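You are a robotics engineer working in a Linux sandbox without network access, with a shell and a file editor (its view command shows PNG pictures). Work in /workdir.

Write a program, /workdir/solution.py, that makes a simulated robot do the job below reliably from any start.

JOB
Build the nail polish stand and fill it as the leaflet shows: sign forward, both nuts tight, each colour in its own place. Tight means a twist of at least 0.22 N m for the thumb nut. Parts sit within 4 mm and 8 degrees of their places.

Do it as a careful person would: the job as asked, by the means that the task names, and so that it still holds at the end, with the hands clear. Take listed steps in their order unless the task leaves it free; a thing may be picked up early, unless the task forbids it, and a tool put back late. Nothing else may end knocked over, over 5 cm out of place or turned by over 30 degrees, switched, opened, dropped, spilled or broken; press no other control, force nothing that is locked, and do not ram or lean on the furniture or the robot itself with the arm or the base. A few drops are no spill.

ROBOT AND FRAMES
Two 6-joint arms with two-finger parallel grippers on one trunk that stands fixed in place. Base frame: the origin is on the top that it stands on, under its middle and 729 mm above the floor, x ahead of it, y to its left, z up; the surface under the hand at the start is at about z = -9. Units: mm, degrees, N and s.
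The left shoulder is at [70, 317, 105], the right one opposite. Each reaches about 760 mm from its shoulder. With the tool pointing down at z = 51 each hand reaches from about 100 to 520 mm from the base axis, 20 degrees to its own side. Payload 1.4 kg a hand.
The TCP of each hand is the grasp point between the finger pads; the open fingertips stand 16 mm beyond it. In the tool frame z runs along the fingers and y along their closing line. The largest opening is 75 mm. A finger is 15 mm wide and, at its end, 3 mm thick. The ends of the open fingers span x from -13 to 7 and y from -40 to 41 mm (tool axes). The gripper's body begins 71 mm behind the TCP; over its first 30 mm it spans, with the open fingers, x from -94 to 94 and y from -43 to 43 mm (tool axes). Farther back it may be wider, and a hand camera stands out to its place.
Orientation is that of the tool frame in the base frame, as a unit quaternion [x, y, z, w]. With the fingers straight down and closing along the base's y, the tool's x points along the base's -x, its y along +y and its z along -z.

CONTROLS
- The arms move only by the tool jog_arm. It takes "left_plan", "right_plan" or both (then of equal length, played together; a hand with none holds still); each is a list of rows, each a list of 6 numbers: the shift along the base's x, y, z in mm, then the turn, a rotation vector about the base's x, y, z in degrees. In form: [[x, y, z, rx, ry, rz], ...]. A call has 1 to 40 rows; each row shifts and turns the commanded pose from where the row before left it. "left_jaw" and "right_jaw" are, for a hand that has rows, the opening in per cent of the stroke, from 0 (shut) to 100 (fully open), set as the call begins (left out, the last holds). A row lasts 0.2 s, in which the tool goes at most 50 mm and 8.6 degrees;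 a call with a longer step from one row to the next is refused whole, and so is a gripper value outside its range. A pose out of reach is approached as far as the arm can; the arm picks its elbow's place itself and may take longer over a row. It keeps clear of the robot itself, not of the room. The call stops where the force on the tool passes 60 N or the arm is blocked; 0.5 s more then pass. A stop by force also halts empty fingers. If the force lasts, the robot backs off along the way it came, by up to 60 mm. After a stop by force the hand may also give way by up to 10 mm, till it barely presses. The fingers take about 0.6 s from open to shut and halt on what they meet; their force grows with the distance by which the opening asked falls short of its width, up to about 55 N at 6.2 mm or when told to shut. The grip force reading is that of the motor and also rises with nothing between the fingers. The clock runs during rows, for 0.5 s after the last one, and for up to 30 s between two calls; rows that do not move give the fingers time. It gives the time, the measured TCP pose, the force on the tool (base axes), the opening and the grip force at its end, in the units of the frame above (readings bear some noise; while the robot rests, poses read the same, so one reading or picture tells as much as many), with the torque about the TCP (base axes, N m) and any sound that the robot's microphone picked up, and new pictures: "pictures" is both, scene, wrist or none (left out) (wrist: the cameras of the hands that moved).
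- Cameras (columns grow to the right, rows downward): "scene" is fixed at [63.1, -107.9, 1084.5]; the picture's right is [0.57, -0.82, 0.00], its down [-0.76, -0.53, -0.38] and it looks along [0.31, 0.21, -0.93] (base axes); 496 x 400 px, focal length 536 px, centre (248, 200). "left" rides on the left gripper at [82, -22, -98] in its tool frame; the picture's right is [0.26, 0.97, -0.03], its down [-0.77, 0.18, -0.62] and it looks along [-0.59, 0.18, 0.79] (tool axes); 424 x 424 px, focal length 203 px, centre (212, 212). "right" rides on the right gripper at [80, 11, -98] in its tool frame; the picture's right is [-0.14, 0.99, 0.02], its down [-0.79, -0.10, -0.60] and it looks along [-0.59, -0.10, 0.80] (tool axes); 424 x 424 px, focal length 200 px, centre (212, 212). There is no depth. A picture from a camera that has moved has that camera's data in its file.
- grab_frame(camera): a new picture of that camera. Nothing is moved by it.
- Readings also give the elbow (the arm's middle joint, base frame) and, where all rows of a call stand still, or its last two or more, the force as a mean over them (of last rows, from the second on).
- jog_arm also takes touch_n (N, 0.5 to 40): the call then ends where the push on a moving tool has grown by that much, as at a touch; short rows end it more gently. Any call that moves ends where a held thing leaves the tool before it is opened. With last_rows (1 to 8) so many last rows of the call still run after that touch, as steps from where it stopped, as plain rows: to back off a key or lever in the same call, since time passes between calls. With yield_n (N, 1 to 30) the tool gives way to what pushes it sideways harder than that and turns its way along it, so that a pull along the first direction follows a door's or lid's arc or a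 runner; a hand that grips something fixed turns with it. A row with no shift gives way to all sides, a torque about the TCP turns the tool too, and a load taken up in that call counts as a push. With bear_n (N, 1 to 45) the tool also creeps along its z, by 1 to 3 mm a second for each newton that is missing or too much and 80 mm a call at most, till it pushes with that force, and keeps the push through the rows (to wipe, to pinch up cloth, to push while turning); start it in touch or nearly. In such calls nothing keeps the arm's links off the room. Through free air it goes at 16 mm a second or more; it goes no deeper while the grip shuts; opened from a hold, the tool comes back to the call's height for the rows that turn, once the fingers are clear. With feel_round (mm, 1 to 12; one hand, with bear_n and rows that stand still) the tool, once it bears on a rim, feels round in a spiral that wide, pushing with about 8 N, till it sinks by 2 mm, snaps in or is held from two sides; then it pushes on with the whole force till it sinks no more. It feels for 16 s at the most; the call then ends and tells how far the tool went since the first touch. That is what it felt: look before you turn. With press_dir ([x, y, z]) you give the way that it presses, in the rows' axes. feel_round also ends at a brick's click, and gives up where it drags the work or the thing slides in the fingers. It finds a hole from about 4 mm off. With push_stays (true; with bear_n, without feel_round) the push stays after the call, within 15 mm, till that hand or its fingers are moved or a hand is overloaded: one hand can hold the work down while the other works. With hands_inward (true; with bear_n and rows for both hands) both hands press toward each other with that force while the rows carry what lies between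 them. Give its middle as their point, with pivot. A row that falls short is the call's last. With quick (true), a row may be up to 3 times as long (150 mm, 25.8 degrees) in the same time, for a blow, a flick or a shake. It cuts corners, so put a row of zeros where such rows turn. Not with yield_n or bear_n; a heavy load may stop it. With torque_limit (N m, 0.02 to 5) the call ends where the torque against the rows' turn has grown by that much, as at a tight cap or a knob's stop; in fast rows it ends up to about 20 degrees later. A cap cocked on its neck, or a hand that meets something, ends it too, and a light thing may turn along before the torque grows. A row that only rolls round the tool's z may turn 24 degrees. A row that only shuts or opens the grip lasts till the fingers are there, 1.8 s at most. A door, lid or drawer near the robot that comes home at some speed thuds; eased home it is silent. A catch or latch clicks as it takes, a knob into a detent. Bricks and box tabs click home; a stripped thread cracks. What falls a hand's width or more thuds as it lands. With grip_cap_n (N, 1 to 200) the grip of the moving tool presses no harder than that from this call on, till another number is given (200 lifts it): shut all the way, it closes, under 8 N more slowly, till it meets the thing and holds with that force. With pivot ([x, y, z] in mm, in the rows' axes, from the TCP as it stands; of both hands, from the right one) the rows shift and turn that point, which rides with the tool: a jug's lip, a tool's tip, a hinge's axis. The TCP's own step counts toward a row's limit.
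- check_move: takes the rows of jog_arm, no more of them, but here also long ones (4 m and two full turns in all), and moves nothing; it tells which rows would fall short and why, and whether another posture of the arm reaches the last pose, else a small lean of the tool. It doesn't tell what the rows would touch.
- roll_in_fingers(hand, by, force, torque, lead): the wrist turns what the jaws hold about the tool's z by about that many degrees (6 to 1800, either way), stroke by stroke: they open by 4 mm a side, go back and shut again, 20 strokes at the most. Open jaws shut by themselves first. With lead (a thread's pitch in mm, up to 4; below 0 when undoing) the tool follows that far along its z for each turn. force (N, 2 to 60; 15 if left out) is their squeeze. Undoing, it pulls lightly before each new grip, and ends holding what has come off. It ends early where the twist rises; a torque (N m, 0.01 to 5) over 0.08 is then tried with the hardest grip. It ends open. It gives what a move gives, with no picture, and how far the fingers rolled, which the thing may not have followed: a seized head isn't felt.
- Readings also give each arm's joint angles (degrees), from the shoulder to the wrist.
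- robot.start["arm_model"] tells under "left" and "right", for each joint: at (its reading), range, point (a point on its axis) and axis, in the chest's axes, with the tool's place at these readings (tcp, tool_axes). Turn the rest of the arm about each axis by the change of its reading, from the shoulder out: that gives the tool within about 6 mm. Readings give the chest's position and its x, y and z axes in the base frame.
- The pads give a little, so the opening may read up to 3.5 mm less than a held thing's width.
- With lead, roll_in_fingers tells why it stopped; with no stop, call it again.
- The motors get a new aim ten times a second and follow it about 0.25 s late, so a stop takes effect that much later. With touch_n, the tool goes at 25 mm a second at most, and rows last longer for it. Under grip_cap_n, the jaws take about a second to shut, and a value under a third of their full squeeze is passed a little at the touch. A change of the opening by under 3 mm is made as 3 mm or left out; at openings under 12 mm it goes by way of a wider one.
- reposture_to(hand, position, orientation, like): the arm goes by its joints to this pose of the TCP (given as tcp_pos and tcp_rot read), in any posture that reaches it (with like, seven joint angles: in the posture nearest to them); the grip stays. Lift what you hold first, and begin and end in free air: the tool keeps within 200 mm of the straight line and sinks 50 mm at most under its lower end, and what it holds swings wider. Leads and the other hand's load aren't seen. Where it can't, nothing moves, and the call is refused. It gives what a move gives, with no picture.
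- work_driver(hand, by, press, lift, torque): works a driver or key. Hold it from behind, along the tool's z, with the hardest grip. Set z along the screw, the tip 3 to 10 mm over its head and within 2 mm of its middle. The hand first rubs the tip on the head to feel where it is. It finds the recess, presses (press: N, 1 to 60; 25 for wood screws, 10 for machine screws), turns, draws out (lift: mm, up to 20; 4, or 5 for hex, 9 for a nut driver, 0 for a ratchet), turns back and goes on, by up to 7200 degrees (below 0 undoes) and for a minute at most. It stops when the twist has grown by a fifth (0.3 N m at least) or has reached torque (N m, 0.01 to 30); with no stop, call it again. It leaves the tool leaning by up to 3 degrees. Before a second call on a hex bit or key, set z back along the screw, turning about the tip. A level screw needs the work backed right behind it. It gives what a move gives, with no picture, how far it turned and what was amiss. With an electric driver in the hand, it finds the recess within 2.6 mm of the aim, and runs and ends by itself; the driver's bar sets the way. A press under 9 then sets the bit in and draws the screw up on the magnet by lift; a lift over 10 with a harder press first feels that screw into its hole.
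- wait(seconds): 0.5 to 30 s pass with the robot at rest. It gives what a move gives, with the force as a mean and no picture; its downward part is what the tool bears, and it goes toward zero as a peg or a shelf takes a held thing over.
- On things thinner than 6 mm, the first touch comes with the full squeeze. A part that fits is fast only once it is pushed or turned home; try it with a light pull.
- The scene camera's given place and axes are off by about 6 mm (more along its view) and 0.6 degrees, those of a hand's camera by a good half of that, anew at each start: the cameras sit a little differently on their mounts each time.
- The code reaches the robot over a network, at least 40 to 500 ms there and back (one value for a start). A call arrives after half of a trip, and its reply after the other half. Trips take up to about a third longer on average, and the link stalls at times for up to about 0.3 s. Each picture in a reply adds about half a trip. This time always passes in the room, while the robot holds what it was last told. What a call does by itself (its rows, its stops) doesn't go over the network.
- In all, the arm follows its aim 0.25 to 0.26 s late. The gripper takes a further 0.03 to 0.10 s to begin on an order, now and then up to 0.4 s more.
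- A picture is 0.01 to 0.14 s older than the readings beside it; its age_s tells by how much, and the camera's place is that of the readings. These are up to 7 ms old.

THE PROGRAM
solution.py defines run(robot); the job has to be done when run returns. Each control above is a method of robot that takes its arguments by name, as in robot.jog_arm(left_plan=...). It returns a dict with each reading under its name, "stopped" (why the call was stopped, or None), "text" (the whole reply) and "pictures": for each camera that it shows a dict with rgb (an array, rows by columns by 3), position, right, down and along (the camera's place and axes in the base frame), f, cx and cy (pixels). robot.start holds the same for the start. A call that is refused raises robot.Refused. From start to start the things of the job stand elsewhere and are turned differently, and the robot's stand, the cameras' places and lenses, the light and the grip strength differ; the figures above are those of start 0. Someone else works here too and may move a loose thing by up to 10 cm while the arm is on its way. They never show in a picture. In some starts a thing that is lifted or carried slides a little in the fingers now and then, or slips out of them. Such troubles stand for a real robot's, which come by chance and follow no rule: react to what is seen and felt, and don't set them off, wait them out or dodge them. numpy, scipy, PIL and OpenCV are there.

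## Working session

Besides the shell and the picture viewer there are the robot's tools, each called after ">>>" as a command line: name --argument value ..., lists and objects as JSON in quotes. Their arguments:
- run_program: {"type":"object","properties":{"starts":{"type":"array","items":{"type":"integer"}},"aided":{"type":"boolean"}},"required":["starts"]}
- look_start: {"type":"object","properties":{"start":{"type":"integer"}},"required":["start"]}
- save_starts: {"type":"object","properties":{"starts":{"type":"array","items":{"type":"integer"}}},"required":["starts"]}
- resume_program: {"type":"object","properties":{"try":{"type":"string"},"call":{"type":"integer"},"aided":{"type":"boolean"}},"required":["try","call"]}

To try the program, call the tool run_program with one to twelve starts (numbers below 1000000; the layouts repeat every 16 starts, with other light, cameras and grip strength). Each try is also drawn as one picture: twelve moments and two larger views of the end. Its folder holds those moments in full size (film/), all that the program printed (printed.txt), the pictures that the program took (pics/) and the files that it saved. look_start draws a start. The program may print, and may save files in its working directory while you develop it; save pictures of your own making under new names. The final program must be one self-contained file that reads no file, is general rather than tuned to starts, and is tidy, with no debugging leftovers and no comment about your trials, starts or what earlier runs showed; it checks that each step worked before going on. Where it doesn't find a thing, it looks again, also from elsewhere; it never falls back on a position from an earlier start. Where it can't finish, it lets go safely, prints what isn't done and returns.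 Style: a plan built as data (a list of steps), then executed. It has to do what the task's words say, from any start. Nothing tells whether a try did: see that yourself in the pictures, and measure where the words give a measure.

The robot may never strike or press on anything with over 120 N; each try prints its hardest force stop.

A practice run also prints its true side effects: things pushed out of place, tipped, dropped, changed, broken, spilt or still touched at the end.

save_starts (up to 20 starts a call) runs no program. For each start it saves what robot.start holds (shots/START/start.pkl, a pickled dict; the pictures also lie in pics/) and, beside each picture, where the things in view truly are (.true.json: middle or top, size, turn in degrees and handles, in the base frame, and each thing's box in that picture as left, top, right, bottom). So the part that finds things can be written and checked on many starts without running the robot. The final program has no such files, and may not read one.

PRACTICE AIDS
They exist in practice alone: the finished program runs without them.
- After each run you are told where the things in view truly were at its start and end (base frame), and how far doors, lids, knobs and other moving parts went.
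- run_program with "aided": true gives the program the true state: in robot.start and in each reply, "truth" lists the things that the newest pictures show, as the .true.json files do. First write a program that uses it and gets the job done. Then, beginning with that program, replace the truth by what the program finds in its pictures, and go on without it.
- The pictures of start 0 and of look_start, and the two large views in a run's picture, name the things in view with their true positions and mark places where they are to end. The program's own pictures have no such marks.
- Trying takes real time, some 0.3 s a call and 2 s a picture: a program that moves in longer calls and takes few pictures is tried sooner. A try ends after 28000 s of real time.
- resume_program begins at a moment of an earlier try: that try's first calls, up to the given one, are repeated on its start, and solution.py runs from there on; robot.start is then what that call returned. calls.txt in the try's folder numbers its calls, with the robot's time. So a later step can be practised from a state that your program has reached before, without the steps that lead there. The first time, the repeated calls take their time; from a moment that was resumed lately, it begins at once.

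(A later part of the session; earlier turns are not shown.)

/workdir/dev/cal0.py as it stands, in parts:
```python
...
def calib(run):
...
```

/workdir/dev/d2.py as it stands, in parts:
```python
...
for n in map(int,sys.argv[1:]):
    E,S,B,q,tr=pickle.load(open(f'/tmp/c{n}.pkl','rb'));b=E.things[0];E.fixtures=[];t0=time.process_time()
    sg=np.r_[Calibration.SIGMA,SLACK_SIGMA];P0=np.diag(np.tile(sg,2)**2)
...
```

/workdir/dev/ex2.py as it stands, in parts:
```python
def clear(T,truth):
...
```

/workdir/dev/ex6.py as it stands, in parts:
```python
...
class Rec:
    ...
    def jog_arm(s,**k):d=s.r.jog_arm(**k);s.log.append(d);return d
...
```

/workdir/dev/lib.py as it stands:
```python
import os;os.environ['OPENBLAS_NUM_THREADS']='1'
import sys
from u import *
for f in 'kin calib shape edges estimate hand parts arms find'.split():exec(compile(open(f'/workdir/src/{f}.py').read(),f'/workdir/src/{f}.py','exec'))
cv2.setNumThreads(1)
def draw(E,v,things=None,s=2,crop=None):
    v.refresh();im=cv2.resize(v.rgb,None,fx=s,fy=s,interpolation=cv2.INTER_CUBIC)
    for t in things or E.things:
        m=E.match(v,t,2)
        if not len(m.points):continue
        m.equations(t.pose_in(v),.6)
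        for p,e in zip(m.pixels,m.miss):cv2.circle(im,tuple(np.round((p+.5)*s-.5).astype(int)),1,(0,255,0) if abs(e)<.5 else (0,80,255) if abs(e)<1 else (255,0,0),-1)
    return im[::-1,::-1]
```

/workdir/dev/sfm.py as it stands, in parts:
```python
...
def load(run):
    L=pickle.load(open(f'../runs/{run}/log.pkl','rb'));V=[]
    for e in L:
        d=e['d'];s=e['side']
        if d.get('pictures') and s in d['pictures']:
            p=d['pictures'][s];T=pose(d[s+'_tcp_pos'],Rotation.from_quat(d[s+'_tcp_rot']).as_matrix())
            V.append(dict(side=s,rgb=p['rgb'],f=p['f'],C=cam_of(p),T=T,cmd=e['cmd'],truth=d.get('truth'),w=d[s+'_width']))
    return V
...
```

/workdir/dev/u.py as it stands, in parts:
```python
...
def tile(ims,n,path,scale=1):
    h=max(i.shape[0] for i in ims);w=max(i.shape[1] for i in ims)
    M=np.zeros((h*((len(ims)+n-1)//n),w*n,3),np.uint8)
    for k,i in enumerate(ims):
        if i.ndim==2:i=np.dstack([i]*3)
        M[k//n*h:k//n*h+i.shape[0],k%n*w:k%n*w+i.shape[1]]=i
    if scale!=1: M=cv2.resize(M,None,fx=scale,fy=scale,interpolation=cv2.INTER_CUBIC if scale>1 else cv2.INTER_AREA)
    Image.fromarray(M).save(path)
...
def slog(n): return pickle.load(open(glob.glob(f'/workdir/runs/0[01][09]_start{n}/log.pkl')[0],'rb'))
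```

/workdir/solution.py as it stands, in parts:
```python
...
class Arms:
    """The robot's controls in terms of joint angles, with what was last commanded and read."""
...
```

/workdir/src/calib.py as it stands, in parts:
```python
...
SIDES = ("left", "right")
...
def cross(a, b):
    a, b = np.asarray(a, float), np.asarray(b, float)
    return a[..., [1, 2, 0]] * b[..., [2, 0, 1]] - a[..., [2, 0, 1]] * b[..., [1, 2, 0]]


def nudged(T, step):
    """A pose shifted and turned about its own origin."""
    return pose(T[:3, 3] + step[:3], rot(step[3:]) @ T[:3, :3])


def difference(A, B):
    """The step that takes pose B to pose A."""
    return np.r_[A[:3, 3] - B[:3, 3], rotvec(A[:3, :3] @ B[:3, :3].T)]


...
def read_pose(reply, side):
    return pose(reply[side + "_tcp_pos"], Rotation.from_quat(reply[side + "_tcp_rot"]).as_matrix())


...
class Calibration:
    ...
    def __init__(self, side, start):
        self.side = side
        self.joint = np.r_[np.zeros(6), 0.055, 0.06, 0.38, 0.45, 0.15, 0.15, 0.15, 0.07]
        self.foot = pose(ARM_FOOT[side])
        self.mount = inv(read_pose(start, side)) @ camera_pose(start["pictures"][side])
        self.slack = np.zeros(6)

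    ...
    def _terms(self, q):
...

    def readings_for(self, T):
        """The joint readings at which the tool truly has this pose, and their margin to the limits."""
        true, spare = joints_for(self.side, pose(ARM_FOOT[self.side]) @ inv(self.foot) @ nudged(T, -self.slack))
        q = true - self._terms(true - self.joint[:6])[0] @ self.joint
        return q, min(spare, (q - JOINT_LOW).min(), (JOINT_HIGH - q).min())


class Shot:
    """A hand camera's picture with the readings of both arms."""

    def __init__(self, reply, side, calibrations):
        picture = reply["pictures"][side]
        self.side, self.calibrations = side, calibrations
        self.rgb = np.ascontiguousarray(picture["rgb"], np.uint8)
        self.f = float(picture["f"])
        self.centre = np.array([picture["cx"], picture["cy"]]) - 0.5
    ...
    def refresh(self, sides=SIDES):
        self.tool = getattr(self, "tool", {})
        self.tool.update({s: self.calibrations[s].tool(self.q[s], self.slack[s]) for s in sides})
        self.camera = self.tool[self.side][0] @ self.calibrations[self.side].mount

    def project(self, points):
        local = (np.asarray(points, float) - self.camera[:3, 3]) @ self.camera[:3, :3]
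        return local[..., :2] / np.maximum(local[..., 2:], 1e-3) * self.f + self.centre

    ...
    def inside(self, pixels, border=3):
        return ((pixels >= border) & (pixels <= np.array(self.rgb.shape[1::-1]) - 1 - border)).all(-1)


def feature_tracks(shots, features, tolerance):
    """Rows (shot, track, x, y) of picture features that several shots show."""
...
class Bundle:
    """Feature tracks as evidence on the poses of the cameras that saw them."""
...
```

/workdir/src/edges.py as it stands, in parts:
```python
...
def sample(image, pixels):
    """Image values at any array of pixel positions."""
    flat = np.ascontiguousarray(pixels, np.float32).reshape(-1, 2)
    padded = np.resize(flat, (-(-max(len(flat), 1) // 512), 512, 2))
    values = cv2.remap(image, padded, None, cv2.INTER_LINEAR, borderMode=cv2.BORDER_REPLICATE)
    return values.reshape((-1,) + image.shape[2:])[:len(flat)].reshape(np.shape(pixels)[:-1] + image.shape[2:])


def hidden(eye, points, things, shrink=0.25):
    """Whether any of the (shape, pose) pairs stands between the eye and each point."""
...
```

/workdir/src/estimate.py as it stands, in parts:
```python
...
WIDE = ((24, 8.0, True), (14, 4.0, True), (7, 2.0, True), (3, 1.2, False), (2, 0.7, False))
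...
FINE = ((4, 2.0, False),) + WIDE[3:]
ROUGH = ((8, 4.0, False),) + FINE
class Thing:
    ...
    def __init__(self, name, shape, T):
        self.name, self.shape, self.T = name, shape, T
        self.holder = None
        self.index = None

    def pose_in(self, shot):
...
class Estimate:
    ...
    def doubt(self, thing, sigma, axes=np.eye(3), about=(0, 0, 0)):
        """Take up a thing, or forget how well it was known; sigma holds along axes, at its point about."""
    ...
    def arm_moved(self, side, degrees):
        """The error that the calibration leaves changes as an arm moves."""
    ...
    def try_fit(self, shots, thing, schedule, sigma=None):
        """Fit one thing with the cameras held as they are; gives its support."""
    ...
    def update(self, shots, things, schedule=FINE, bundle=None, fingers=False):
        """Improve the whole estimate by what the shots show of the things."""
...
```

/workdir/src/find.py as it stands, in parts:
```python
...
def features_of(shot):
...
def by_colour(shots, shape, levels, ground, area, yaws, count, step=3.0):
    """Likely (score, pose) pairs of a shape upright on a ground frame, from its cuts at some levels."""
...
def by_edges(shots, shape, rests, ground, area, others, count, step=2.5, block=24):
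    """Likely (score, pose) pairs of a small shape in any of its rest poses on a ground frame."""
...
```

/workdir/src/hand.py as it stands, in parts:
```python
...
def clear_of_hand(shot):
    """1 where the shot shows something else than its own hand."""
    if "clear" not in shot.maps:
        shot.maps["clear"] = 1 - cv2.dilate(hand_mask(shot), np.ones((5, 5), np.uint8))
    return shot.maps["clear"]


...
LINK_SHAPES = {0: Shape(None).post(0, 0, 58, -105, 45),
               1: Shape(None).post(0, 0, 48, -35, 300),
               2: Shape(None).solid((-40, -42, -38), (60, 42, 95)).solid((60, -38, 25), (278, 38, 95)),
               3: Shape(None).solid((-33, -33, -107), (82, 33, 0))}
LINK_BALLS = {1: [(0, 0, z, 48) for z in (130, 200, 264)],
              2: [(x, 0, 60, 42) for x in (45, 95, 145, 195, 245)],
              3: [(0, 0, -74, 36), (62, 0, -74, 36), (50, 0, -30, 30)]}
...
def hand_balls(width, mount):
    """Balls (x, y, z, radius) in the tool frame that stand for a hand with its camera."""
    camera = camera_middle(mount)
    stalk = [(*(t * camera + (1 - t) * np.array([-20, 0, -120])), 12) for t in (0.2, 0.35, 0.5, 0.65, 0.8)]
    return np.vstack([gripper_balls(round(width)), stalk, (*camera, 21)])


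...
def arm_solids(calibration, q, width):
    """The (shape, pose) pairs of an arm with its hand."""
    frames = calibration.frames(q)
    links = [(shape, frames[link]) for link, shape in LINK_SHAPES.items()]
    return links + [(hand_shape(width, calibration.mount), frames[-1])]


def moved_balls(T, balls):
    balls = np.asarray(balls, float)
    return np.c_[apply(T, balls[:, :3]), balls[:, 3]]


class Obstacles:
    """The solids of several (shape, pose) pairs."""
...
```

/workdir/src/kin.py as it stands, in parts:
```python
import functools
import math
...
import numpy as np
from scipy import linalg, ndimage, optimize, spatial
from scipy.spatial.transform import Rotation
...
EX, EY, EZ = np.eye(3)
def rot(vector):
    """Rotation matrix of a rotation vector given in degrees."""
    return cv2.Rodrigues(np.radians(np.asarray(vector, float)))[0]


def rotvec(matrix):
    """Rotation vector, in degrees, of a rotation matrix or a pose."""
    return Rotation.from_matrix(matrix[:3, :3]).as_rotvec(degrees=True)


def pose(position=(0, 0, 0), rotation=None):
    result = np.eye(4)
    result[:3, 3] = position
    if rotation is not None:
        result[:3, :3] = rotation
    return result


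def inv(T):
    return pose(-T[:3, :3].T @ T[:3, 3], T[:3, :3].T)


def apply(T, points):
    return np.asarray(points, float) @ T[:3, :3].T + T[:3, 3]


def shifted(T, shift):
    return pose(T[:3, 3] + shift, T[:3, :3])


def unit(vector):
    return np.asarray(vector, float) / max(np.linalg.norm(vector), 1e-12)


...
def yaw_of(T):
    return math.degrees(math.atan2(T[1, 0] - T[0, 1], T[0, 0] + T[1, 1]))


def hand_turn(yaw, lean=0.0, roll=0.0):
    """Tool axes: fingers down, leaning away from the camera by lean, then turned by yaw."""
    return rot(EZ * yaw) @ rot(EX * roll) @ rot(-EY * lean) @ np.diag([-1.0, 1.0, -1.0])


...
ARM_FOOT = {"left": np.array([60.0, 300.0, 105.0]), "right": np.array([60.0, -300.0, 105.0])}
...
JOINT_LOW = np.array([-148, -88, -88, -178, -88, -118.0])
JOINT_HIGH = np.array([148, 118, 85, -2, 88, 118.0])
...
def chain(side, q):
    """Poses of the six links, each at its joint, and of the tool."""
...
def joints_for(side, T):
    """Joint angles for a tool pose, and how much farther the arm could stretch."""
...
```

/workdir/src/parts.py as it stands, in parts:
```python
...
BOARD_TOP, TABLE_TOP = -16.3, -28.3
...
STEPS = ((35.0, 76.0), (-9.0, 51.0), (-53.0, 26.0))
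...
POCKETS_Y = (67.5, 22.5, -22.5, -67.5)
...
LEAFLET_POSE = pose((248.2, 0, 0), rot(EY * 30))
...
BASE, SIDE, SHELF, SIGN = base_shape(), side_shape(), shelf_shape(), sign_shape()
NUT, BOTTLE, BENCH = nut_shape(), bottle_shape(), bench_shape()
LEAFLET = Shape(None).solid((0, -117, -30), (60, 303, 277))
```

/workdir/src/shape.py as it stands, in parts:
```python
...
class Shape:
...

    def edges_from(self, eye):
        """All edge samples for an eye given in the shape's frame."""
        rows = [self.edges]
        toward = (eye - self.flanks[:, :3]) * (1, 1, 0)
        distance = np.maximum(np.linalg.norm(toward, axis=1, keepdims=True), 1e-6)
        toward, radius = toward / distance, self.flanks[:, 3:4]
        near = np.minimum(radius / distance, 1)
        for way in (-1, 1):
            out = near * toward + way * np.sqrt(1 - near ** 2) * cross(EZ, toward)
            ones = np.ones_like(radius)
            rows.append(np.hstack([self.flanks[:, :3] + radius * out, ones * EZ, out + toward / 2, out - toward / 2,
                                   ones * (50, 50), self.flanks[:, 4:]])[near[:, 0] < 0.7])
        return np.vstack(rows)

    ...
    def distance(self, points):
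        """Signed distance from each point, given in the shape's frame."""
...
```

```bash
cd /workdir
cat > src/scene.py <<'E'


# ---------------------------------------------------------------- the scene

BOARD_AREA = ((-125, -600), (250, 345))
RESTING = (6, 6, 1.5, 1, 1, 5)
SHAPES = {"side": SIDE, "shelf": SHELF, "sign": SIGN, "nut": NUT, "bottle": BOTTLE}
COUNTS = {"side": 2, "shelf": 3, "sign": 1, "nut": 2, "bottle": 12}
LEAST_SUPPORT = {"side": 0.5, "shelf": 0.6, "sign": 0.55, "nut": 0.6, "bottle": 0.52}


def share(support):
    return support[0] / (support[1] + 20)


def nearest_shots(shots, point, count=8):
    seeing = [shot for shot in shots if shot.inside(shot.project(point), -20)]
    return sorted(seeing, key=lambda shot: np.linalg.norm(shot.camera[:3, 3] - point)
                  * (2 - sample(clear_of_hand(shot), shot.project([point]))[0]))[:count]


class Scene(Estimate):
    """The stand and the loose parts."""

    base = None

    def on_stand(self, x=0.0, y=0.0, z=0.0):
        return self.base.T @ pose((x, y, z))

    def all(self, name, loose=False):
        return [thing for thing in self.things if thing.name == name and not (loose and thing.seat)]

    def calibrate(self, shots):
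        """Calibrate both arms from many shots and find the base in them."""
        untaught = self.covariance.copy()
        self.update(shots[:8], [], ((10, 3.0, True), (5, 1.5, True), (2, 0.7, False)), fingers=True)
        for shot in shots:
            shot.maps.clear()
            shot.refresh()
        features, with_fingers = [features_of(shot) for shot in shots], self.covariance
        for tolerance, scales in ((0.2, (8, 4, 2, 1)), (0.012, (1, 0.6))):
            self.covariance = with_fingers.copy()
            bundle = Bundle(shots, feature_tracks(shots, features, tolerance))
            self.update(shots, [], [(0, scale, False) for scale in scales], bundle)
        guesses = [by_colour(shots, BASE, [10], pose(EZ * z), ((100, -300), (550, 500)), np.arange(-90, 90, 4), 1)[0]
                   for z in range(-6, 50, 9)]
        base = Thing("base", BASE, max(guesses, key=lambda guess: guess[0])[1])
        self.covariance = untaught
        if share(self.try_fit(shots, base, WIDE[1:], (20, 20, 20, 1.5, 1.5, 5))) < 0.3:
            raise Failed("the base is not in sight")
        base.T, base.seat, self.base = pose(base.T[:3, 3], rot(EZ * yaw_of(base.T))), (0, 0, 0), base
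        self.doubt(base, (30, 30, 30, 0.01, 0.01, 5))
        self.update(shots, [base], WIDE[1:], bundle, fingers=True)
        self.doubt(base, (0.01,) * 6)
        self.fixtures = [(BENCH, base.T), (LEAFLET, base.T @ LEAFLET_POSE)]

    def candidates(self, shots, name, area, count):
        """Poses at which a part of this kind may stand."""
        board, shape = self.on_stand(z=BOARD_TOP), SHAPES[name]
        if name in ("nut", "bottle"):
            others = [(thing.shape, thing.T) for thing in self.things if thing.holder is None] + self.fixtures
            return by_edges(shots, shape, [pose()], board, area, others, 2 * count + 3)
        if name == "side":
            return by_colour(shots, shape, (35, 60, 100), board, area, np.arange(0, 360, 5), 8)
        levels = (10,) if name == "shelf" else (5, 30)
        return [guess for lift in (10, 0) for guess in
                by_colour(shots, shape, levels, shifted(board, EZ * lift), area, np.arange(-90, 90, 4), 2 * count + 2)]

    def find(self, shots, name, area=BOARD_AREA, guesses=None):
        """Take up the parts of a kind that are not yet known, as far as the shots show them."""
        shape, sigma = SHAPES[name], (8, 8, 3, 4, 4, 6) if name == "side" else RESTING
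        schedule = {"side": ROUGH, "shelf": WIDE[1:], "sign": WIDE[1:]}.get(name, FINE)
        missing = COUNTS[name] - len(self.all(name))
        if guesses is None:
            guesses = self.candidates(shots, name, area, missing) if missing else []

        def merit(thing):
            if self.overlaps(thing):
                return 0
            support = self.try_fit(nearest_shots(shots, apply(thing.T, shape.centre)), thing, schedule, sigma)
            return 0 if self.overlaps(thing) else share(support)

        for thing in sorted((Thing(name, shape, T) for _, T in guesses), key=merit, reverse=True):
            if len(self.all(name)) < COUNTS[name] and merit(thing) > LEAST_SUPPORT[name]:
                self.doubt(thing, sigma)
                support = self.update(nearest_shots(shots, apply(thing.T, shape.centre)), [thing], FINE[1:])
                log("found", name, (inv(self.base.T) @ thing.T)[:3, 3], rotvec(inv(self.base.T) @ thing.T), share(support[thing]))  # DEV
        return len(self.all(name)) == COUNTS[name]

    def overlaps(self, thing):
        solids = thing.shape.solids
        cores = moved_balls(thing.T, np.c_[solids[:, :3], solids[:, 3:6].min(1)])
        others = [(other.shape, other.T) for other in self.things if other is not thing and other.holder is None]
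        return Obstacles(others + self.fixtures[1:]).gap(cores) < -2.5

    def track(self, shots, thing, sigma, schedule=FINE, least=0.6):
        """Measure a thing anew, together with the stand; gives whether it is seen near its known pose."""
        before = thing.T
        support = self.try_fit(shots, thing, schedule, sigma)
        seen = support[0] > max(least * support[1], 8)
        if seen:
            self.doubt(thing, sigma)
            stand = [other for other in self.things if other.seat and other is not thing and other.name != "bottle"]
            support = self.update(shots, [thing] + stand, FINE[1:])
            log("track", thing.name, difference(thing.T, before), [t.name[:2] + "%d/%d" % tuple(s) for t, s in support.items() if s[1]])  # DEV
        else:
            log("LOST", thing.name, difference(thing.T, before), support)  # DEV
            thing.T = before
        show(self, shots)  # DEV
        return seen
E
python3 - <<'E'
s=open('/workdir/src/estimate.py').read()
s=s.replace("        self.holder = None\n        self.index = None\n","        self.holder = self.index = self.seat = None\n")
open('/workdir/src/estimate.py','w').write(s)
s=open('/workdir/src/shape.py').read()
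s=s.replace('''    def edges_from(''','''    def balls(self):
        """Balls (x, y, z, radius) that stand for the shape."""
        return np.vstack([self.edges[::2, :4] * (1, 1, 1, 0), self.flanks[::2, :4] * (1, 1, 1, 0.5)])

    def edges_from(''')
open('/workdir/src/shape.py','w').write(s)
s=open('/workdir/src/calib.py').read()
a=s.index("    def readings_for");b=s.index("class Shot")
s=s[:a]+'''    def roughly_for(self, T):
        """About the joint readings at which the tool has this pose, and their margin to the limits."""
        true, spare = joints_for(self.side, pose(ARM_FOOT[self.side]) @ inv(self.foot) @ T)
        q = true - self.joint[:6]
        return q, min(spare, (q - JOINT_LOW).min(), (JOINT_HIGH - q).min())

    def readings_for(self, T):
        """The joint readings at which the tool truly has this pose."""
        q = self.roughly_for(nudged(T, -self.slack))[0]
        return q + self.joint[:6] - self._terms(q)[0] @ self.joint

    def torques(self, q, point, force):
        """The joint torques (N mm) that make the tool push with a force at a point."""
        return np.degrees(self._terms(q)[1]).T @ np.r_[force, cross(point, force)]


'''+s[b:]
open('/workdir/src/calib.py','w').write(s)
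E
cat > src/arms.py <<'E'


# ---------------------------------------------------------------- driving the joints

STIFFNESS = np.radians([80, 80, 80, 10, 10, 10]) * 1000  # N mm for each degree
FULLY_OPEN = 75.0


class Failed(Exception):
    """A step did not work out."""


def tool_at(side, q):
    return chain(side, q)[-1]


def paced(side, waypoints, millimetres=40.0, degrees=6.5):
    """Joint angles, row by row, along straight lines between waypoints, easing in and out."""
    rows = []
    for a, b in zip(waypoints, waypoints[1:]):
        poses = [tool_at(side, a + (b - a) * t) for t in np.linspace(0, 1, 6)]
        steps = np.array([difference(B, A) for A, B in zip(poses, poses[1:])]).reshape(-1, 2, 3)
        need = 5 * (np.linalg.norm(steps, axis=2) / (millimetres, degrees)).max()
        shares = np.ones(1) if need < 0.3 else np.r_[0.3, np.ones(math.ceil(max(need - 0.6, 0))), 0.3]
        rows += [a + (b - a) * t for t in np.cumsum(shares) / shares.sum()]
    return rows


class Friction:
    """By how much each joint trails its command: a bias, and a lag against its way of turning."""

    def __init__(self):
        self.state = np.c_[np.zeros(6), [0.22, 0.6, 0.65, 0.5, 0.42, 0.42]]
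        self.covariance = np.tile(np.diag([0.3 ** 2, 0.25 ** 2]), (6, 1, 1))
        self.way = np.zeros(6)

    def lead(self, turn):
        """How far the command has to lead a joint that is to turn by this much more."""
        self.way = np.clip(self.way + turn / 0.15, -1, 1)
        return self.state[:, 0] + self.way * self.state[:, 1]

    def learn(self, lag, turned):
        self.covariance[:, 0, 0] += 0.03 ** 2 + 0.0015 * min(np.abs(turned).max(), 40)
        self.covariance[:, 1, 1] += 0.015 ** 2
        for joint in np.flatnonzero((np.abs(turned) > 0.3) & (np.abs(self.way) == 1)):
            row = np.array([1, self.way[joint]])
            gain = self.covariance[joint] @ row / (row @ self.covariance[joint] @ row + 0.15 ** 2)
            self.state[joint] += gain * np.clip(lag[joint] - row @ self.state[joint], -0.7, 0.7)
            self.covariance[joint] -= np.outer(gain, row @ self.covariance[joint])
        self.state[:, 1] = np.clip(self.state[:, 1], 0.1, 1.8)


class Drive:
    """The robot's controls in terms of joint angles, with what was last commanded and read."""

    def __init__(self, robot, scene):
        self.robot, self.scene = robot, scene
        self.q = {side: joints_for(side, read_pose(robot.start, side))[0] for side in SIDES}
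        self.command = dict(self.q)
        self._note(robot.start)

    def _note(self, reply):
        self.reply = reply
        for side in SIDES:
            q = joints_for(side, read_pose(reply, side))[0]
            if np.abs(q - self.q[side]).max() > 0.3:
                self.scene.arm_moved(side, np.abs(q - self.q[side]).max())
            self.q[side] = q

    def play(self, paths, opening=None, look=(), **options):
        """Command rows of joint angles for one or both arms; gives the shots of the cameras in look."""
        paths = {side: [self.command[side]] + list(paths.get(side, [])) for side in {*paths, *look}}
        rows = []
        for k in range(1, max(map(len, paths.values())) + bool(look)):
            steps = np.array([difference(*(tool_at(side, path[min(n, len(path) - 1)]) for n in (k, k - 1)))
                              for side, path in paths.items()])
            pieces = int((np.linalg.norm(steps.reshape(-1, 2, 3), axis=2) / (49, 8.5)).max()) + 1
            rows += [steps / pieces] * pieces
        for side, width in (opening or {}).items():
            options[side + "_jaw"] = float(np.clip(100 * width / FULLY_OPEN, 0, 100))
        for first in range(0, len(rows), 40):
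            for n, side in enumerate(paths):
                options[side + "_plan"] = [row[n].round(4).tolist() for row in rows[first:first + 40]]
            if look and first + 40 >= len(rows):
                options["pictures"] = "wrist"
            self._note(self.robot.jog_arm(**options))
            if self.reply["stopped"]:
                self.command.update({side: self.q[side] for side in paths})
                raise Failed(self.reply["stopped"])
        self.command.update({side: path[-1] for side, path in paths.items()})
        return [Shot(self.reply, side, self.scene.calibration) for side in look]


# ---------------------------------------------------------------- one arm among the things

HOME = {"left": np.array([30.0, -28, 6, -14, 0, 0]), "right": np.array([-10.0, -28, 6, -14, 0, 0])}
LEVERS = np.radians([450, 450, 400, 280, 200, 130])  # mm that the hand goes for each degree
TRAVEL_GAP = 16.0


class Arm:
    def __init__(self, side, drive, scene):
        self.side, self.drive, self.scene = side, drive, scene
        self.calibration = scene.calibration[side]
        self.friction = Friction()
        self.random = np.random.default_rng(len(side))
        self.held = self.other = None

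    @property
    def q(self):
        return self.drive.q[self.side]

    @property
    def width(self):
        return self.drive.reply[self.side + "_width"]

    @property
    def tool(self):
        return self.calibration.tool(self.q)[0]

    def solids(self, q=None):
        solids = arm_solids(self.calibration, self.q if q is None else q, self.width)
        return solids + ([(self.held.shape, solids[-1][1] @ self.held.T)] if self.held else [])

    def room(self, without=(), more=()):
        """What the arm must keep clear of, apart from the other arm."""
        things = [(thing.shape, thing.T) for thing in self.scene.things if not thing.holder and thing not in without]
        feet = [(LINK_SHAPES[0], calibration.foot) for calibration in self.scene.calibration.values()]
        return Obstacles(things + self.scene.fixtures + feet + list(more))

    def balls(self, width=None):
        balls = hand_balls(self.width if width is None else width, self.calibration.mount)
        return np.vstack([balls, moved_balls(self.held.T, self.held.shape.balls())]) if self.held else balls

    def gap(self, q, room, balls):
        frames = self.calibration.frames(q)
        links = np.vstack([moved_balls(frames[link], some) for link, some in LINK_BALLS.items()])
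        return min(room.gap(moved_balls(frames[-1], balls)), room.gap(links))

    def route(self, goal, width=None):
        """Waypoints from here to the goal that keep clear of everything."""
        room, balls = self.room(more=self.other.solids()), self.balls(width)
        ends = np.array([self.q, goal])
        end_gaps = np.array([self.gap(q, room, balls) for q in ends])

        def spare(q):
            wanted = min(TRAVEL_GAP, (end_gaps - 1.5 + 0.06 * np.linalg.norm((q - ends) * LEVERS, axis=1)).min())
            return self.gap(q, room, balls) - wanted

        @functools.lru_cache(None)
        def is_free(i, j):
            length, gone = np.abs(nodes[j] - nodes[i]) @ LEVERS, 3.0
            while gone < length:
                left = spare(nodes[i] + (nodes[j] - nodes[i]) * gone / length)
                if left < 0:
                    return False
                gone += 8 + left
            return True

        nodes = list(ends)
        for count in (0, 40, 80, 160):
            for t in self.random.choice([0, 0, 0.3, 0.5, 0.7, 1, 1], count):
                q = ends[0] + (ends[1] - ends[0]) * t
                q = q + self.random.normal((0, -12, -8, 0, 0, 0), (8, 8, 8, 10, 12, 15)) * self.random.uniform(0.3, 1.6)
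                q = np.clip(q, JOINT_LOW + 2, JOINT_HIGH - 2)
                if q[2] > -55 and spare(q) > 0:
                    nodes.append(q)
            lengths = spatial.distance.squareform(spatial.distance.pdist(np.array(nodes) * LEVERS)) + 60
            for _ in range(3 * len(nodes)):
                before = sparse.csgraph.dijkstra(lengths, indices=0, return_predecessors=True)[1]
                if before[1] < 0:
                    break
                way = [1]
                while way[0]:
                    way.insert(0, before[way[0]])
                blocked = next((pair for pair in zip(way, way[1:]) if not is_free(*sorted(pair))), None)
                if blocked is None:
                    return [nodes[i] for i in way]
                lengths[blocked] = lengths[blocked[::-1]] = 0
        raise Failed("the %s arm has no free way" % self.side)

    def commands(self, path):
        return [q + self.friction.lead(q - before) for before, q in zip([self.q] + path, path)]

    def follow(self, path, opening=None, look=(), push=None, **options):
        """Go along joint readings; push holds the joint torques of each row when the hand is in touch."""
        start, commands = self.q, self.commands(path)
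        if push is not None:
            commands = list(np.array(commands) + np.asarray(push) / STIFFNESS)
        shots = self.drive.play({self.side: commands}, None if opening is None else {self.side: opening}, look, **options)
        if push is None:
            self.friction.learn(commands[-1] - self.q, self.q - start)
        return shots

    def travel(self, goal, opening=None, look=()):
        """Go through free air to joint readings or to a tool pose."""
        goal = self.calibration.readings_for(goal) if np.ndim(goal) == 2 else goal
        width = max(self.width, opening or 0)
        if self.gap(goal, Obstacles(self.other.solids()), self.balls(width)) < 20:
            self.other.go_home()
        try:
            waypoints = self.route(goal, width)
        except Failed:
            self.other.go_home()
            waypoints = self.route(goal, width)
        log("travel", self.side, goal, len(waypoints))  # DEV
        return self.follow(paced(self.side, waypoints, 28 if self.held else 36), opening, look)

    def go_home(self):
        if np.abs(self.q - HOME[self.side]).max() > 3:
            self.follow(paced(self.side, self.route(HOME[self.side])))

    def line(self, T, step=12.0):
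        """Joint readings along the straight way to a tool pose."""
        start = self.tool
        change = difference(T, start)
        count = math.ceil(max(np.linalg.norm(change[:3]) / step, np.linalg.norm(change[3:]) / 4, 0.1))
        return [self.calibration.readings_for(nudged(start, change * k / count)) for k in range(1, count + 1)]

    def move(self, T, step=12.0, **options):
        return self.follow(self.line(T, step), **options)

    def settle(self, T, points=((0, 0, 0),), within=0.8, tries=4):
        """Correct the tool's pose till its points lie sideways within so many mm of their places."""
        for _ in range(tries):
            miss = (apply(self.tool, points) - apply(T, points)) * (1, 1, 0.5)
            if np.linalg.norm(miss, axis=1).max() < within:
                break
            self.move(T)
        log("settle", _, difference(self.tool, T))  # DEV

    def grip(self, opening, look=(), **options):
        """Move the fingers while the arm keeps its command."""
        return self.drive.play({self.side: [self.drive.command[self.side]]}, {self.side: opening}, look, **options)

    def look(self):
        return self.drive.play({}, look=[self.side])

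    def viewpoint(self, points, others=(), unlike=(), elevation=40.0, reach=(120, 320)):
        """Joint readings from which the camera sees the points well, from another side than the eyes in unlike."""
        points = np.asarray(points, float)
        middle, room, balls = points.mean(0), self.room(more=others), self.balls(FULLY_OPEN)
        blockers = [(thing.shape, thing.T) for thing in self.scene.things if not thing.holder] + list(others)
        mount, choices = self.calibration.mount, []
        heading = math.degrees(math.atan2(*(middle - ARM_FOOT[self.side])[1::-1]))
        for yaw, lean, roll, far, x, y in self.random.uniform((-130, -25, -45, reach[0], -0.5, -0.75),
                                                              (130, 60, 45, reach[1], 0.5, -0.1), (1200, 6)):
            R = hand_turn(heading + yaw, lean, roll)
            T = pose(middle - R @ apply(mount, far * unit((x, y, 1))), R)
            q, margin = self.calibration.roughly_for(T)
            if margin > 3:
                camera = T @ mount
                local, toward = apply(inv(camera), points), unit(camera[:3, 3] - middle)
                framed = (np.abs(local[:, :2] / local[:, 2:] - (0, -0.42)) < (0.8, 0.42)).all(1)
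                cost = (far / 100 + abs(math.degrees(math.asin(toward[2])) - elevation) / 25 + 4 * (1 - framed.mean())
                        + sum(2.5 * (toward @ unit(eye - middle)) ** 4 for eye in unlike) + np.abs(q - self.q).max() / 200)
                choices.append((cost, q, camera[:3, 3]))
        best = (np.inf, None)
        for cost, q, eye in sorted(choices, key=lambda choice: choice[0]):
            if cost < best[0] and self.gap(q, room, balls) > 28:
                best = min(best, (cost + 4 * hidden(eye, points, blockers, 1).mean(), q), key=lambda choice: choice[0])
        return best[1]
E
sed -i 's/from scipy import linalg, ndimage, optimize, spatial/from scipy import linalg, ndimage, optimize, sparse, spatial/' src/kin.py
cat > src/grasps.py <<'E'


# ---------------------------------------------------------------- choosing grips

Grip = collections.namedtuple("Grip", "T width opening cost")
Hop = collections.namedtuple("Hop", "cost arm grip turn goal")


def side_grips():
    spots = ((-9, 48, 0.3), (5, 44, 0.2), (22, 50, 0), (24, 64, 0), (35, 74, 0.3), (67, 110, 2), (67, 135, 2.5))
    return [Grip(pose((x, 0, z), hand_turn(yaw, lean)), 6, opening, cost + abs(lean - 25) / 60 + yaw / 90 + 25 / opening)
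            for x, z, cost in spots for yaw in (0, 180) for lean in range(-60, 71, 10) for opening in (17, 28)]


def shelf_grips():
    return [Grip(pose((0, y, 11), hand_turn(90, lean)), 42, opening, abs(y) / 40 + abs(lean - 15) / 40 + 12 / (opening - 42))
            for y in (0, -20, -40, -60, -80, 30) for lean in range(-25, 51, 5) for opening in (52, 60)]


def sign_grips():
    return [Grip(pose((0, y, 29), hand_turn(yaw, lean)), 4.6, 26, abs(y) / 40 + abs(lean - 15) / 40)
            for y in (0, -25, 25, -50, 50) for yaw in (-90, 90) for lean in range(-45, 56, 5)]


def nut_grips():
    return [Grip(pose((0, 0, 10.5), hand_turn(0, lean)) @ pose((0, 0, -7)), 25, opening, abs(lean - 25) / 40 + 12 / (opening - 25))
            for lean in range(0, 46, 5) for opening in (35, 45)]


def bottle_grips():
    by_cap = [Grip(pose((0, 0, 57), hand_turn(0, lean)) @ pose((0, 0, -3)), 14, 34, abs(lean - 20) / 50)
              for lean in (-60, -50, -40, -20, 0, 10, 20, 30, 35, 40, 45, 50, 60)]
    by_body = [Grip(pose((0, 0, 20), hand_turn(0, lean)) @ pose((0, 0, -8)), 27.5, 46, 2 + abs(abs(lean) - 90) / 50)
               for lean in (-130, -110, -90, -70, 70, 90, 110, 130)]
    return by_cap + by_body


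def turns(count):
    return [pose(rotation=rot(EZ * angle)) for angle in np.arange(count) * 360 / count]


GRIPS = {"side": side_grips(), "shelf": shelf_grips(), "sign": sign_grips(), "nut": nut_grips(), "bottle": bottle_grips()}
SYMMETRY = {"side": turns(1), "shelf": turns(2), "sign": turns(1), "nut": turns(24), "bottle": turns(24)}
LIFT = 32.0


class Station:
    """A pose of a thing at which it is taken or set down, with the cost of each grip there."""

    def __init__(self, thing, T, room):
        self.name, self.T, self.room = thing.name, T, room
        self.known = {}

    def best(self, arm, index):
        """The cost of a grip here, and the turn of the thing onto itself that it takes."""
        if (arm, index) not in self.known:
            grip, choices = GRIPS[self.name][index], []
            for turn in SYMMETRY[self.name]:
                T = self.T @ turn @ grip.T
                if T[2, 2] < -0.2:
                    q, margin = arm.calibration.roughly_for(T)
                    if margin > 3:
                        margin = min(margin, arm.calibration.roughly_for(shifted(T, EZ * LIFT))[1])
                    if margin > 3:
                        choices.append((6 / margin + (q[4] / 70) ** 2 + (q[5] / 130) ** 2, turn, T, q))
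            best, balls = (np.inf, None), hand_balls(grip.opening, arm.calibration.mount)
            upper = balls[:, 2] < -20
            for cost, turn, T, q in sorted(choices, key=lambda choice: choice[0]):
                if cost < best[0]:
                    placed = moved_balls(T, balls)
                    gap = min(self.room.gap(placed[upper]) - 3, 2 * self.room.gap(placed[~upper]))
                    for lift in (0.3, 0.6, 1.0) if gap > 0 else ():
                        gap = min(gap, self.room.gap(placed + (0, 0, lift * LIFT, 0)) - 2)
                    if gap > 0 and arm.gap(q, self.room, balls[-1:]) > 3:
                        best = min(best, (cost + 8 / (gap + 1), turn), key=lambda choice: choice[0])
            self.known[arm, index] = best
        return self.known[arm, index]


def best_hop(arms, start, end):
    """The best way to carry a thing from one station to another in one grip, or None."""
    best = None
    for index, grip in sorted(enumerate(GRIPS[start.name]), key=lambda pair: pair[1].cost):
        for arm in arms:
            limit = np.inf if best is None else best.cost
            first, second = (end, start) if len(end.known) > len(start.known) else (start, end)
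            if grip.cost < limit and grip.cost + first.best(arm, index)[0] < limit:
                cost = grip.cost + first.best(arm, index)[0] + second.best(arm, index)[0]
                if cost < limit:
                    best = Hop(cost, arm, grip, start.best(arm, index)[1], end.T @ end.best(arm, index)[1])
    return best
E
sed -i 's/^import functools$/import collections\nimport functools/' src/kin.py
sed -i "s/hand parts arms find'/hand parts arms find scene grasps'/" dev/lib.py
cat >> dev/lib.py <<'E'
log=lambda *a:None
show=lambda *a:None
def mkarms(E,start):
    D=Drive(type('R',(),dict(start=start)),E);A=[Arm(s,D,E) for s in SIDES];A[0].other=A[1];A[1].other=A[0];return D,A
E
cat > dev/d1.py <<'E'
from lib import *
for n in map(int,sys.argv[1:]):
    L=slog(n);E=Scene(L[0]);A,_=mkarms(E,L[0]);S=[];t0=time.process_time()
    for d in L[1:]:
        A._note(d)
        if d.get('pictures'):S+=[Shot(d,s,E.calibration) for s in SIDES]
    E.calibrate(S)
    ok=[E.find(S,k,*a) for k,a in(('side',()),('sign',()),('shelf',()),('nut',(((-112,-370),(218,-110)),)),('bottle',(((-112,60),(218,330)),)))]
    print(n,ok,len(E.things),'t %.1f'%(time.process_time()-t0),flush=True)
    for v in S:v.maps={}
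    pickle.dump((E,S,L[-1]),open(f'/tmp/c{n}.pkl','wb'))
E
cat > dev/d3.py <<'E'
from lib import *
def fm(h):
    if h is None:return '---'
    G=h.grip.T;return '%s%.1f(%d,%d,%d|%d)'%(h.arm.side[0].upper(),h.cost,*G[:3,3],round(np.degrees(np.arctan2(-G[2,0],-G[2,2]))))
for n in map(int,sys.argv[1:]):
    E,S,d=pickle.load(open(f'/tmp/c{n}.pkl','rb'));D,A=mkarms(E,d);t0=time.process_time();o=str(n)
    def hop(t,seat):
        r=A[0].room([t]);return best_hop(A,Station(t,t.T,r),Station(t,E.on_stand(*seat),r))
    sd=sorted(E.all('side'),key=lambda t:t.T[0,3])
    for t in sd:o+=' '+'/'.join(fm(hop(t,(0,y,0))) for y in(100,-100))
    for t,y in zip(sd,(100,-100)):t.T=E.on_stand(0,y,0)
    o+='\n   sh'
    for t,(x,z) in zip(sorted(E.all('shelf'),key=lambda t:t.T[0,3]),STEPS):o+=' '+fm(hop(t,(x,0,z)));t.T=E.on_stand(x,0,z)
    t=E.all('sign')[0];o+=' sign '+fm(hop(t,(67,0,146)));t.T=t.T@turns(2)[1];o+=' flip '+fm(hop(t,(67,0,146)));t.T=E.on_stand(67,0,146);o+='\n   nut'
    for t,y in zip(E.all('nut'),(100,-100)):o+=' '+fm(hop(t,(67,y,164)));t.T=E.on_stand(67,y,152)
    o+=' b'
    for t,(x,y,z) in zip(E.all('bottle'),[(x,y,z+4) for x,z in STEPS for y in POCKETS_Y]):o+=' '+fm(hop(t,(x,y,z))).replace(',0,59','').replace(',0,58','');t.T=E.on_stand(x,y,z)
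    print(o,'t%.0f'%(time.process_time()-t0),flush=True)
E
cd dev; (python3 d1.py $(seq 96 103) & python3 d1.py $(seq 104 111); wait) 2>&1 | sed 's/True/T/g';  (python3 d3.py $(seq 96 103) & python3 d3.py $(seq 104 111); wait) 2>&1
```

```text
104 [T, T, False, T, T] 20 t 11.8
96 [T, T, T, T, T] 21 t 12.3
105 [T, T, T, T, False] 20 t 12.4
97 [T, T, T, T, T] 21 t 12.2
106 [T, T, T, T, False] 20 t 11.5
98 [T, T, T, T, T] 21 t 11.6
107 [T, T, T, T, T] 21 t 11.8
99 [T, T, T, T, T] 21 t 12.1
108 [T, T, T, T, T] 21 t 11.5
100 [T, T, T, T, T] 21 t 11.7
109 [T, T, T, T, False] 20 t 11.8
101 [T, T, T, T, T] 21 t 11.4
110 [T, T, T, T, T] 21 t 11.8
102 [T, T, T, T, T] 21 t 11.7
111 [T, T, T, T, T] 21 t 11.9
103 [T, T, T, T, T] 21 t 12.1
104 L3.7(24,0,64|10)/R3.2(24,0,64|50) L4.0(5,0,44|0)/L3.9(22,0,50|0)
   sh R5.4(0,0,11|35) --- sign R4.1(0,-25,29|50) flip ---
   nut --- --- b L2.7(-1|35) L2.2(-1|40) L2.3(-1|40) L2.8(-1|40) L1.5(-1|20) L1.4(-1|20) L2.1(-1|20) L1.6(-1|20) L1.4(-1|20) L3.3(-2|45) L1.6(-1|20) L1.7(-1|20) t4
96 L7.5(67,0,110|10)/L7.7(67,0,110|10) L7.6(67,0,110|10)/L4.8(-9,0,48|20)
   sh L3.4(0,0,11|30) --- --- sign --- flip ---
   nut --- --- b L2.4(-1|40) L2.6(-1|35) L3.7(-1|40) L3.0(-1|40) L1.6(-1|20) L1.7(-1|20) L1.6(-1|20) L1.6(-1|20) L2.6(-1|20) L1.6(-1|20) L2.3(-1|20) L3.2(0,0,60|0) t4
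105 L4.8(22,0,50|10)/L4.9(22,0,50|10) L4.8(22,0,50|10)/L4.9(22,0,50|10)
   sh L3.7(0,0,11|35) --- --- sign --- flip ---
   nut --- --- b L2.2(-1|40) --- L2.2(-1|35) L2.5(-1|40) L1.5(-1|30) L1.7(-1|20) L1.5(-1|20) L1.7(-1|20) L1.6(-1|20) L1.5(-1|20) L1.5(-1|20) t4
97 ---/R3.2(24,0,64|50) ---/R5.1(35,0,74|60)
   sh R3.6(0,0,11|30) --- --- sign --- flip ---
   nut --- --- b L3.0(-2|45) L2.2(-1|40) L2.3(-1|40) L2.6(-1|40) L1.5(-1|30) L1.7(-1|20) L1.5(-1|20) L1.8(-1|30) L2.7(-1|20) L1.4(-1|20) L1.5(-1|20) L1.6(-1|20) t4
106 ---/R4.1(24,0,64|50) ---/R9.8(67,0,135|70)
   sh R3.9(0,0,11|30) --- --- sign --- flip R4.2(0,0,29|50)
   nut --- --- b --- L2.4(-1|40) L2.4(-1|35) L2.5(-1|40) L1.6(-1|35) L1.5(-1|20) L1.5(-1|20) L1.7(-1|30) L1.3(-1|30) L1.5(-1|20) L1.9(-1|30) t3
98 ---/R3.8(24,0,64|50) ---/R4.4(24,0,64|60)
   sh R3.9(0,0,11|40) --- --- sign R4.1(0,-25,29|50) flip ---
   nut --- --- b L3.0(-1|40) L2.4(-1|40) L2.6(-1|35) L2.5(-1|40) L1.3(-1|30) L1.8(-1|20) L1.6(-1|20) L1.7(-1|20) L1.4(-1|20) L1.5(-1|20) L1.5(-1|20) L1.5(-1|20) t4
107 L3.8(22,0,50|0)/R2.8(24,0,64|40) ---/R4.2(-9,0,48|50)
   sh R4.0(0,0,11|35) --- --- sign R4.7(0,0,29|50) flip ---
   nut --- --- b L2.2(-1|40) L2.0(-1|40) L2.4(-1|40) L2.4(-1|40) L1.6(-1|30) L1.4(-1|30) L1.4(-1|30) L1.4(-1|30) L1.2(-1|30) L1.3(-1|30) L1.4(-1|30) L1.4(-1|20) t3
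99 L5.3(22,0,50|-10)/R2.9(24,0,64|50) L6.4(5,0,44|0)/R3.9(-9,0,48|50)
   sh R4.1(0,0,11|30) --- --- sign --- flip R4.8(0,0,29|50)
   nut --- --- b L2.6(-1|40) L2.4(-1|40) L2.7(-1|35) L2.4(-1|40) L1.4(-1|30) L1.6(-1|20) L3.5(1|-20) L1.8(-1|20) L1.7(-1|20) L1.6(-1|20) L1.6(-1|20) R2.5(-2|50) t4
108 L3.7(22,0,50|0)/R3.4(24,0,64|50) L5.6(-9,0,48|-10)/R3.5(22,0,50|50)
   sh R4.2(0,0,11|35) --- --- sign --- flip ---
   nut --- --- b L2.5(-1|40) L2.0(-1|40) L2.5(-1|40) L2.7(-1|35) L1.3(-1|30) L1.7(-1|20) L1.6(-1|20) L1.6(-1|30) L1.4(-1|30) L1.7(-1|20) L1.6(-1|30) L1.6(-1|30) t3
100 ---/R3.2(24,0,64|50) ---/R4.2(-9,0,48|50)
   sh R3.7(0,0,11|30) --- --- sign --- flip R3.7(0,0,29|45)
   nut --- --- b L2.5(-2|50) L4.0(-1|40) L2.0(-1|40) L2.7(-1|40) L1.4(-1|30) L1.4(-1|20) L1.5(-1|20) L2.0(-1|30) L1.3(-1|30) L1.4(-1|20) L1.4(-1|20) L1.7(-1|20) t3
109 L3.8(22,0,50|0)/L3.9(22,0,50|10) L4.1(22,0,50|10)/L4.0(22,0,50|0)
   sh L3.8(0,0,11|35) --- --- sign --- flip ---
   nut --- --- b L3.4(-1|35) L2.9(-1|35) L2.5(-1|35) L6.2(1|-20) L1.9(-1|20) L1.6(-1|30) L1.8(-1|30) L1.8(-1|30) L1.9(-1|20) L1.9(-1|20) L1.8(-1|20) t3
101 L4.0(22,0,50|0)/R2.6(24,0,64|40) ---/R3.4(24,0,64|50)
   sh R3.6(0,0,11|30) --- --- sign R3.2(0,0,29|45) flip ---
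   nut --- --- b L2.1(-1|40) L2.2(-1|40) L2.1(-1|40) L2.3(-1|40) L1.7(-1|30) L1.4(-1|20) L4.8(1|-20) L1.8(-1|20) L1.2(-1|30) L1.6(-1|30) L1.5(-1|20) L1.5(-1|20) t3
110 L3.6(22,0,50|0)/L3.6(22,0,50|10) L4.1(22,0,50|0)/L3.8(22,0,50|10)
   sh L3.9(0,0,11|35) --- --- sign --- flip ---
   nut --- --- b L3.1(-1|40) L2.7(-1|40) L3.8(-1|35) L2.6(-1|40) L1.8(-1|20) L1.9(-1|20) L2.1(-1|20) L1.9(-1|20) L2.2(-1|20) L1.7(-1|20) L1.7(-1|20) L1.7(-1|20) t3
102 L3.5(24,0,64|0)/R3.5(24,0,64|50) L3.9(5,0,44|0)/L3.8(22,0,50|0)
   sh R4.0(0,0,11|35) --- --- sign --- flip ---
   nut --- --- b L2.6(-1|40) L3.9(-2|45) L2.5(-1|35) L2.9(-1|40) L1.4(-1|30) L2.6(-1|20) L1.9(-1|20) L1.7(-1|20) L2.2(-1|20) L1.5(-1|20) L1.6(-1|20) L1.9(-1|20) t4
111 L3.4(22,0,50|10)/R2.6(24,0,64|40) ---/R3.3(24,0,64|50)
   sh R3.3(0,0,11|30) --- --- sign R3.3(0,0,29|45) flip ---
   nut --- R8.1(-2,0,16|25) b L2.4(-2|45) L1.9(-1|40) L2.3(-1|35) L2.2(-1|40) L1.4(-1|20) L1.7(-1|20) L2.6(-1|20) L1.5(-1|30) L1.2(-1|30) L1.4(-1|20) L1.5(-1|30) L1.5(-1|20) t3
103 L5.3(-9,0,48|20)/R3.3(24,0,64|50) ---/R4.4(-9,0,48|50)
   sh R3.9(0,0,11|35) --- --- sign R3.8(0,-25,29|50) flip ---
   nut --- --- b L3.2(-1|40) L2.3(-1|40) L2.5(-1|40) L2.4(-1|40) L1.4(-1|30) L1.7(-1|20) L1.5(-1|20) L1.5(-1|20) L1.6(-1|20) L1.4(-1|20) L1.5(-1|20) L1.5(-1|20) t4
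```

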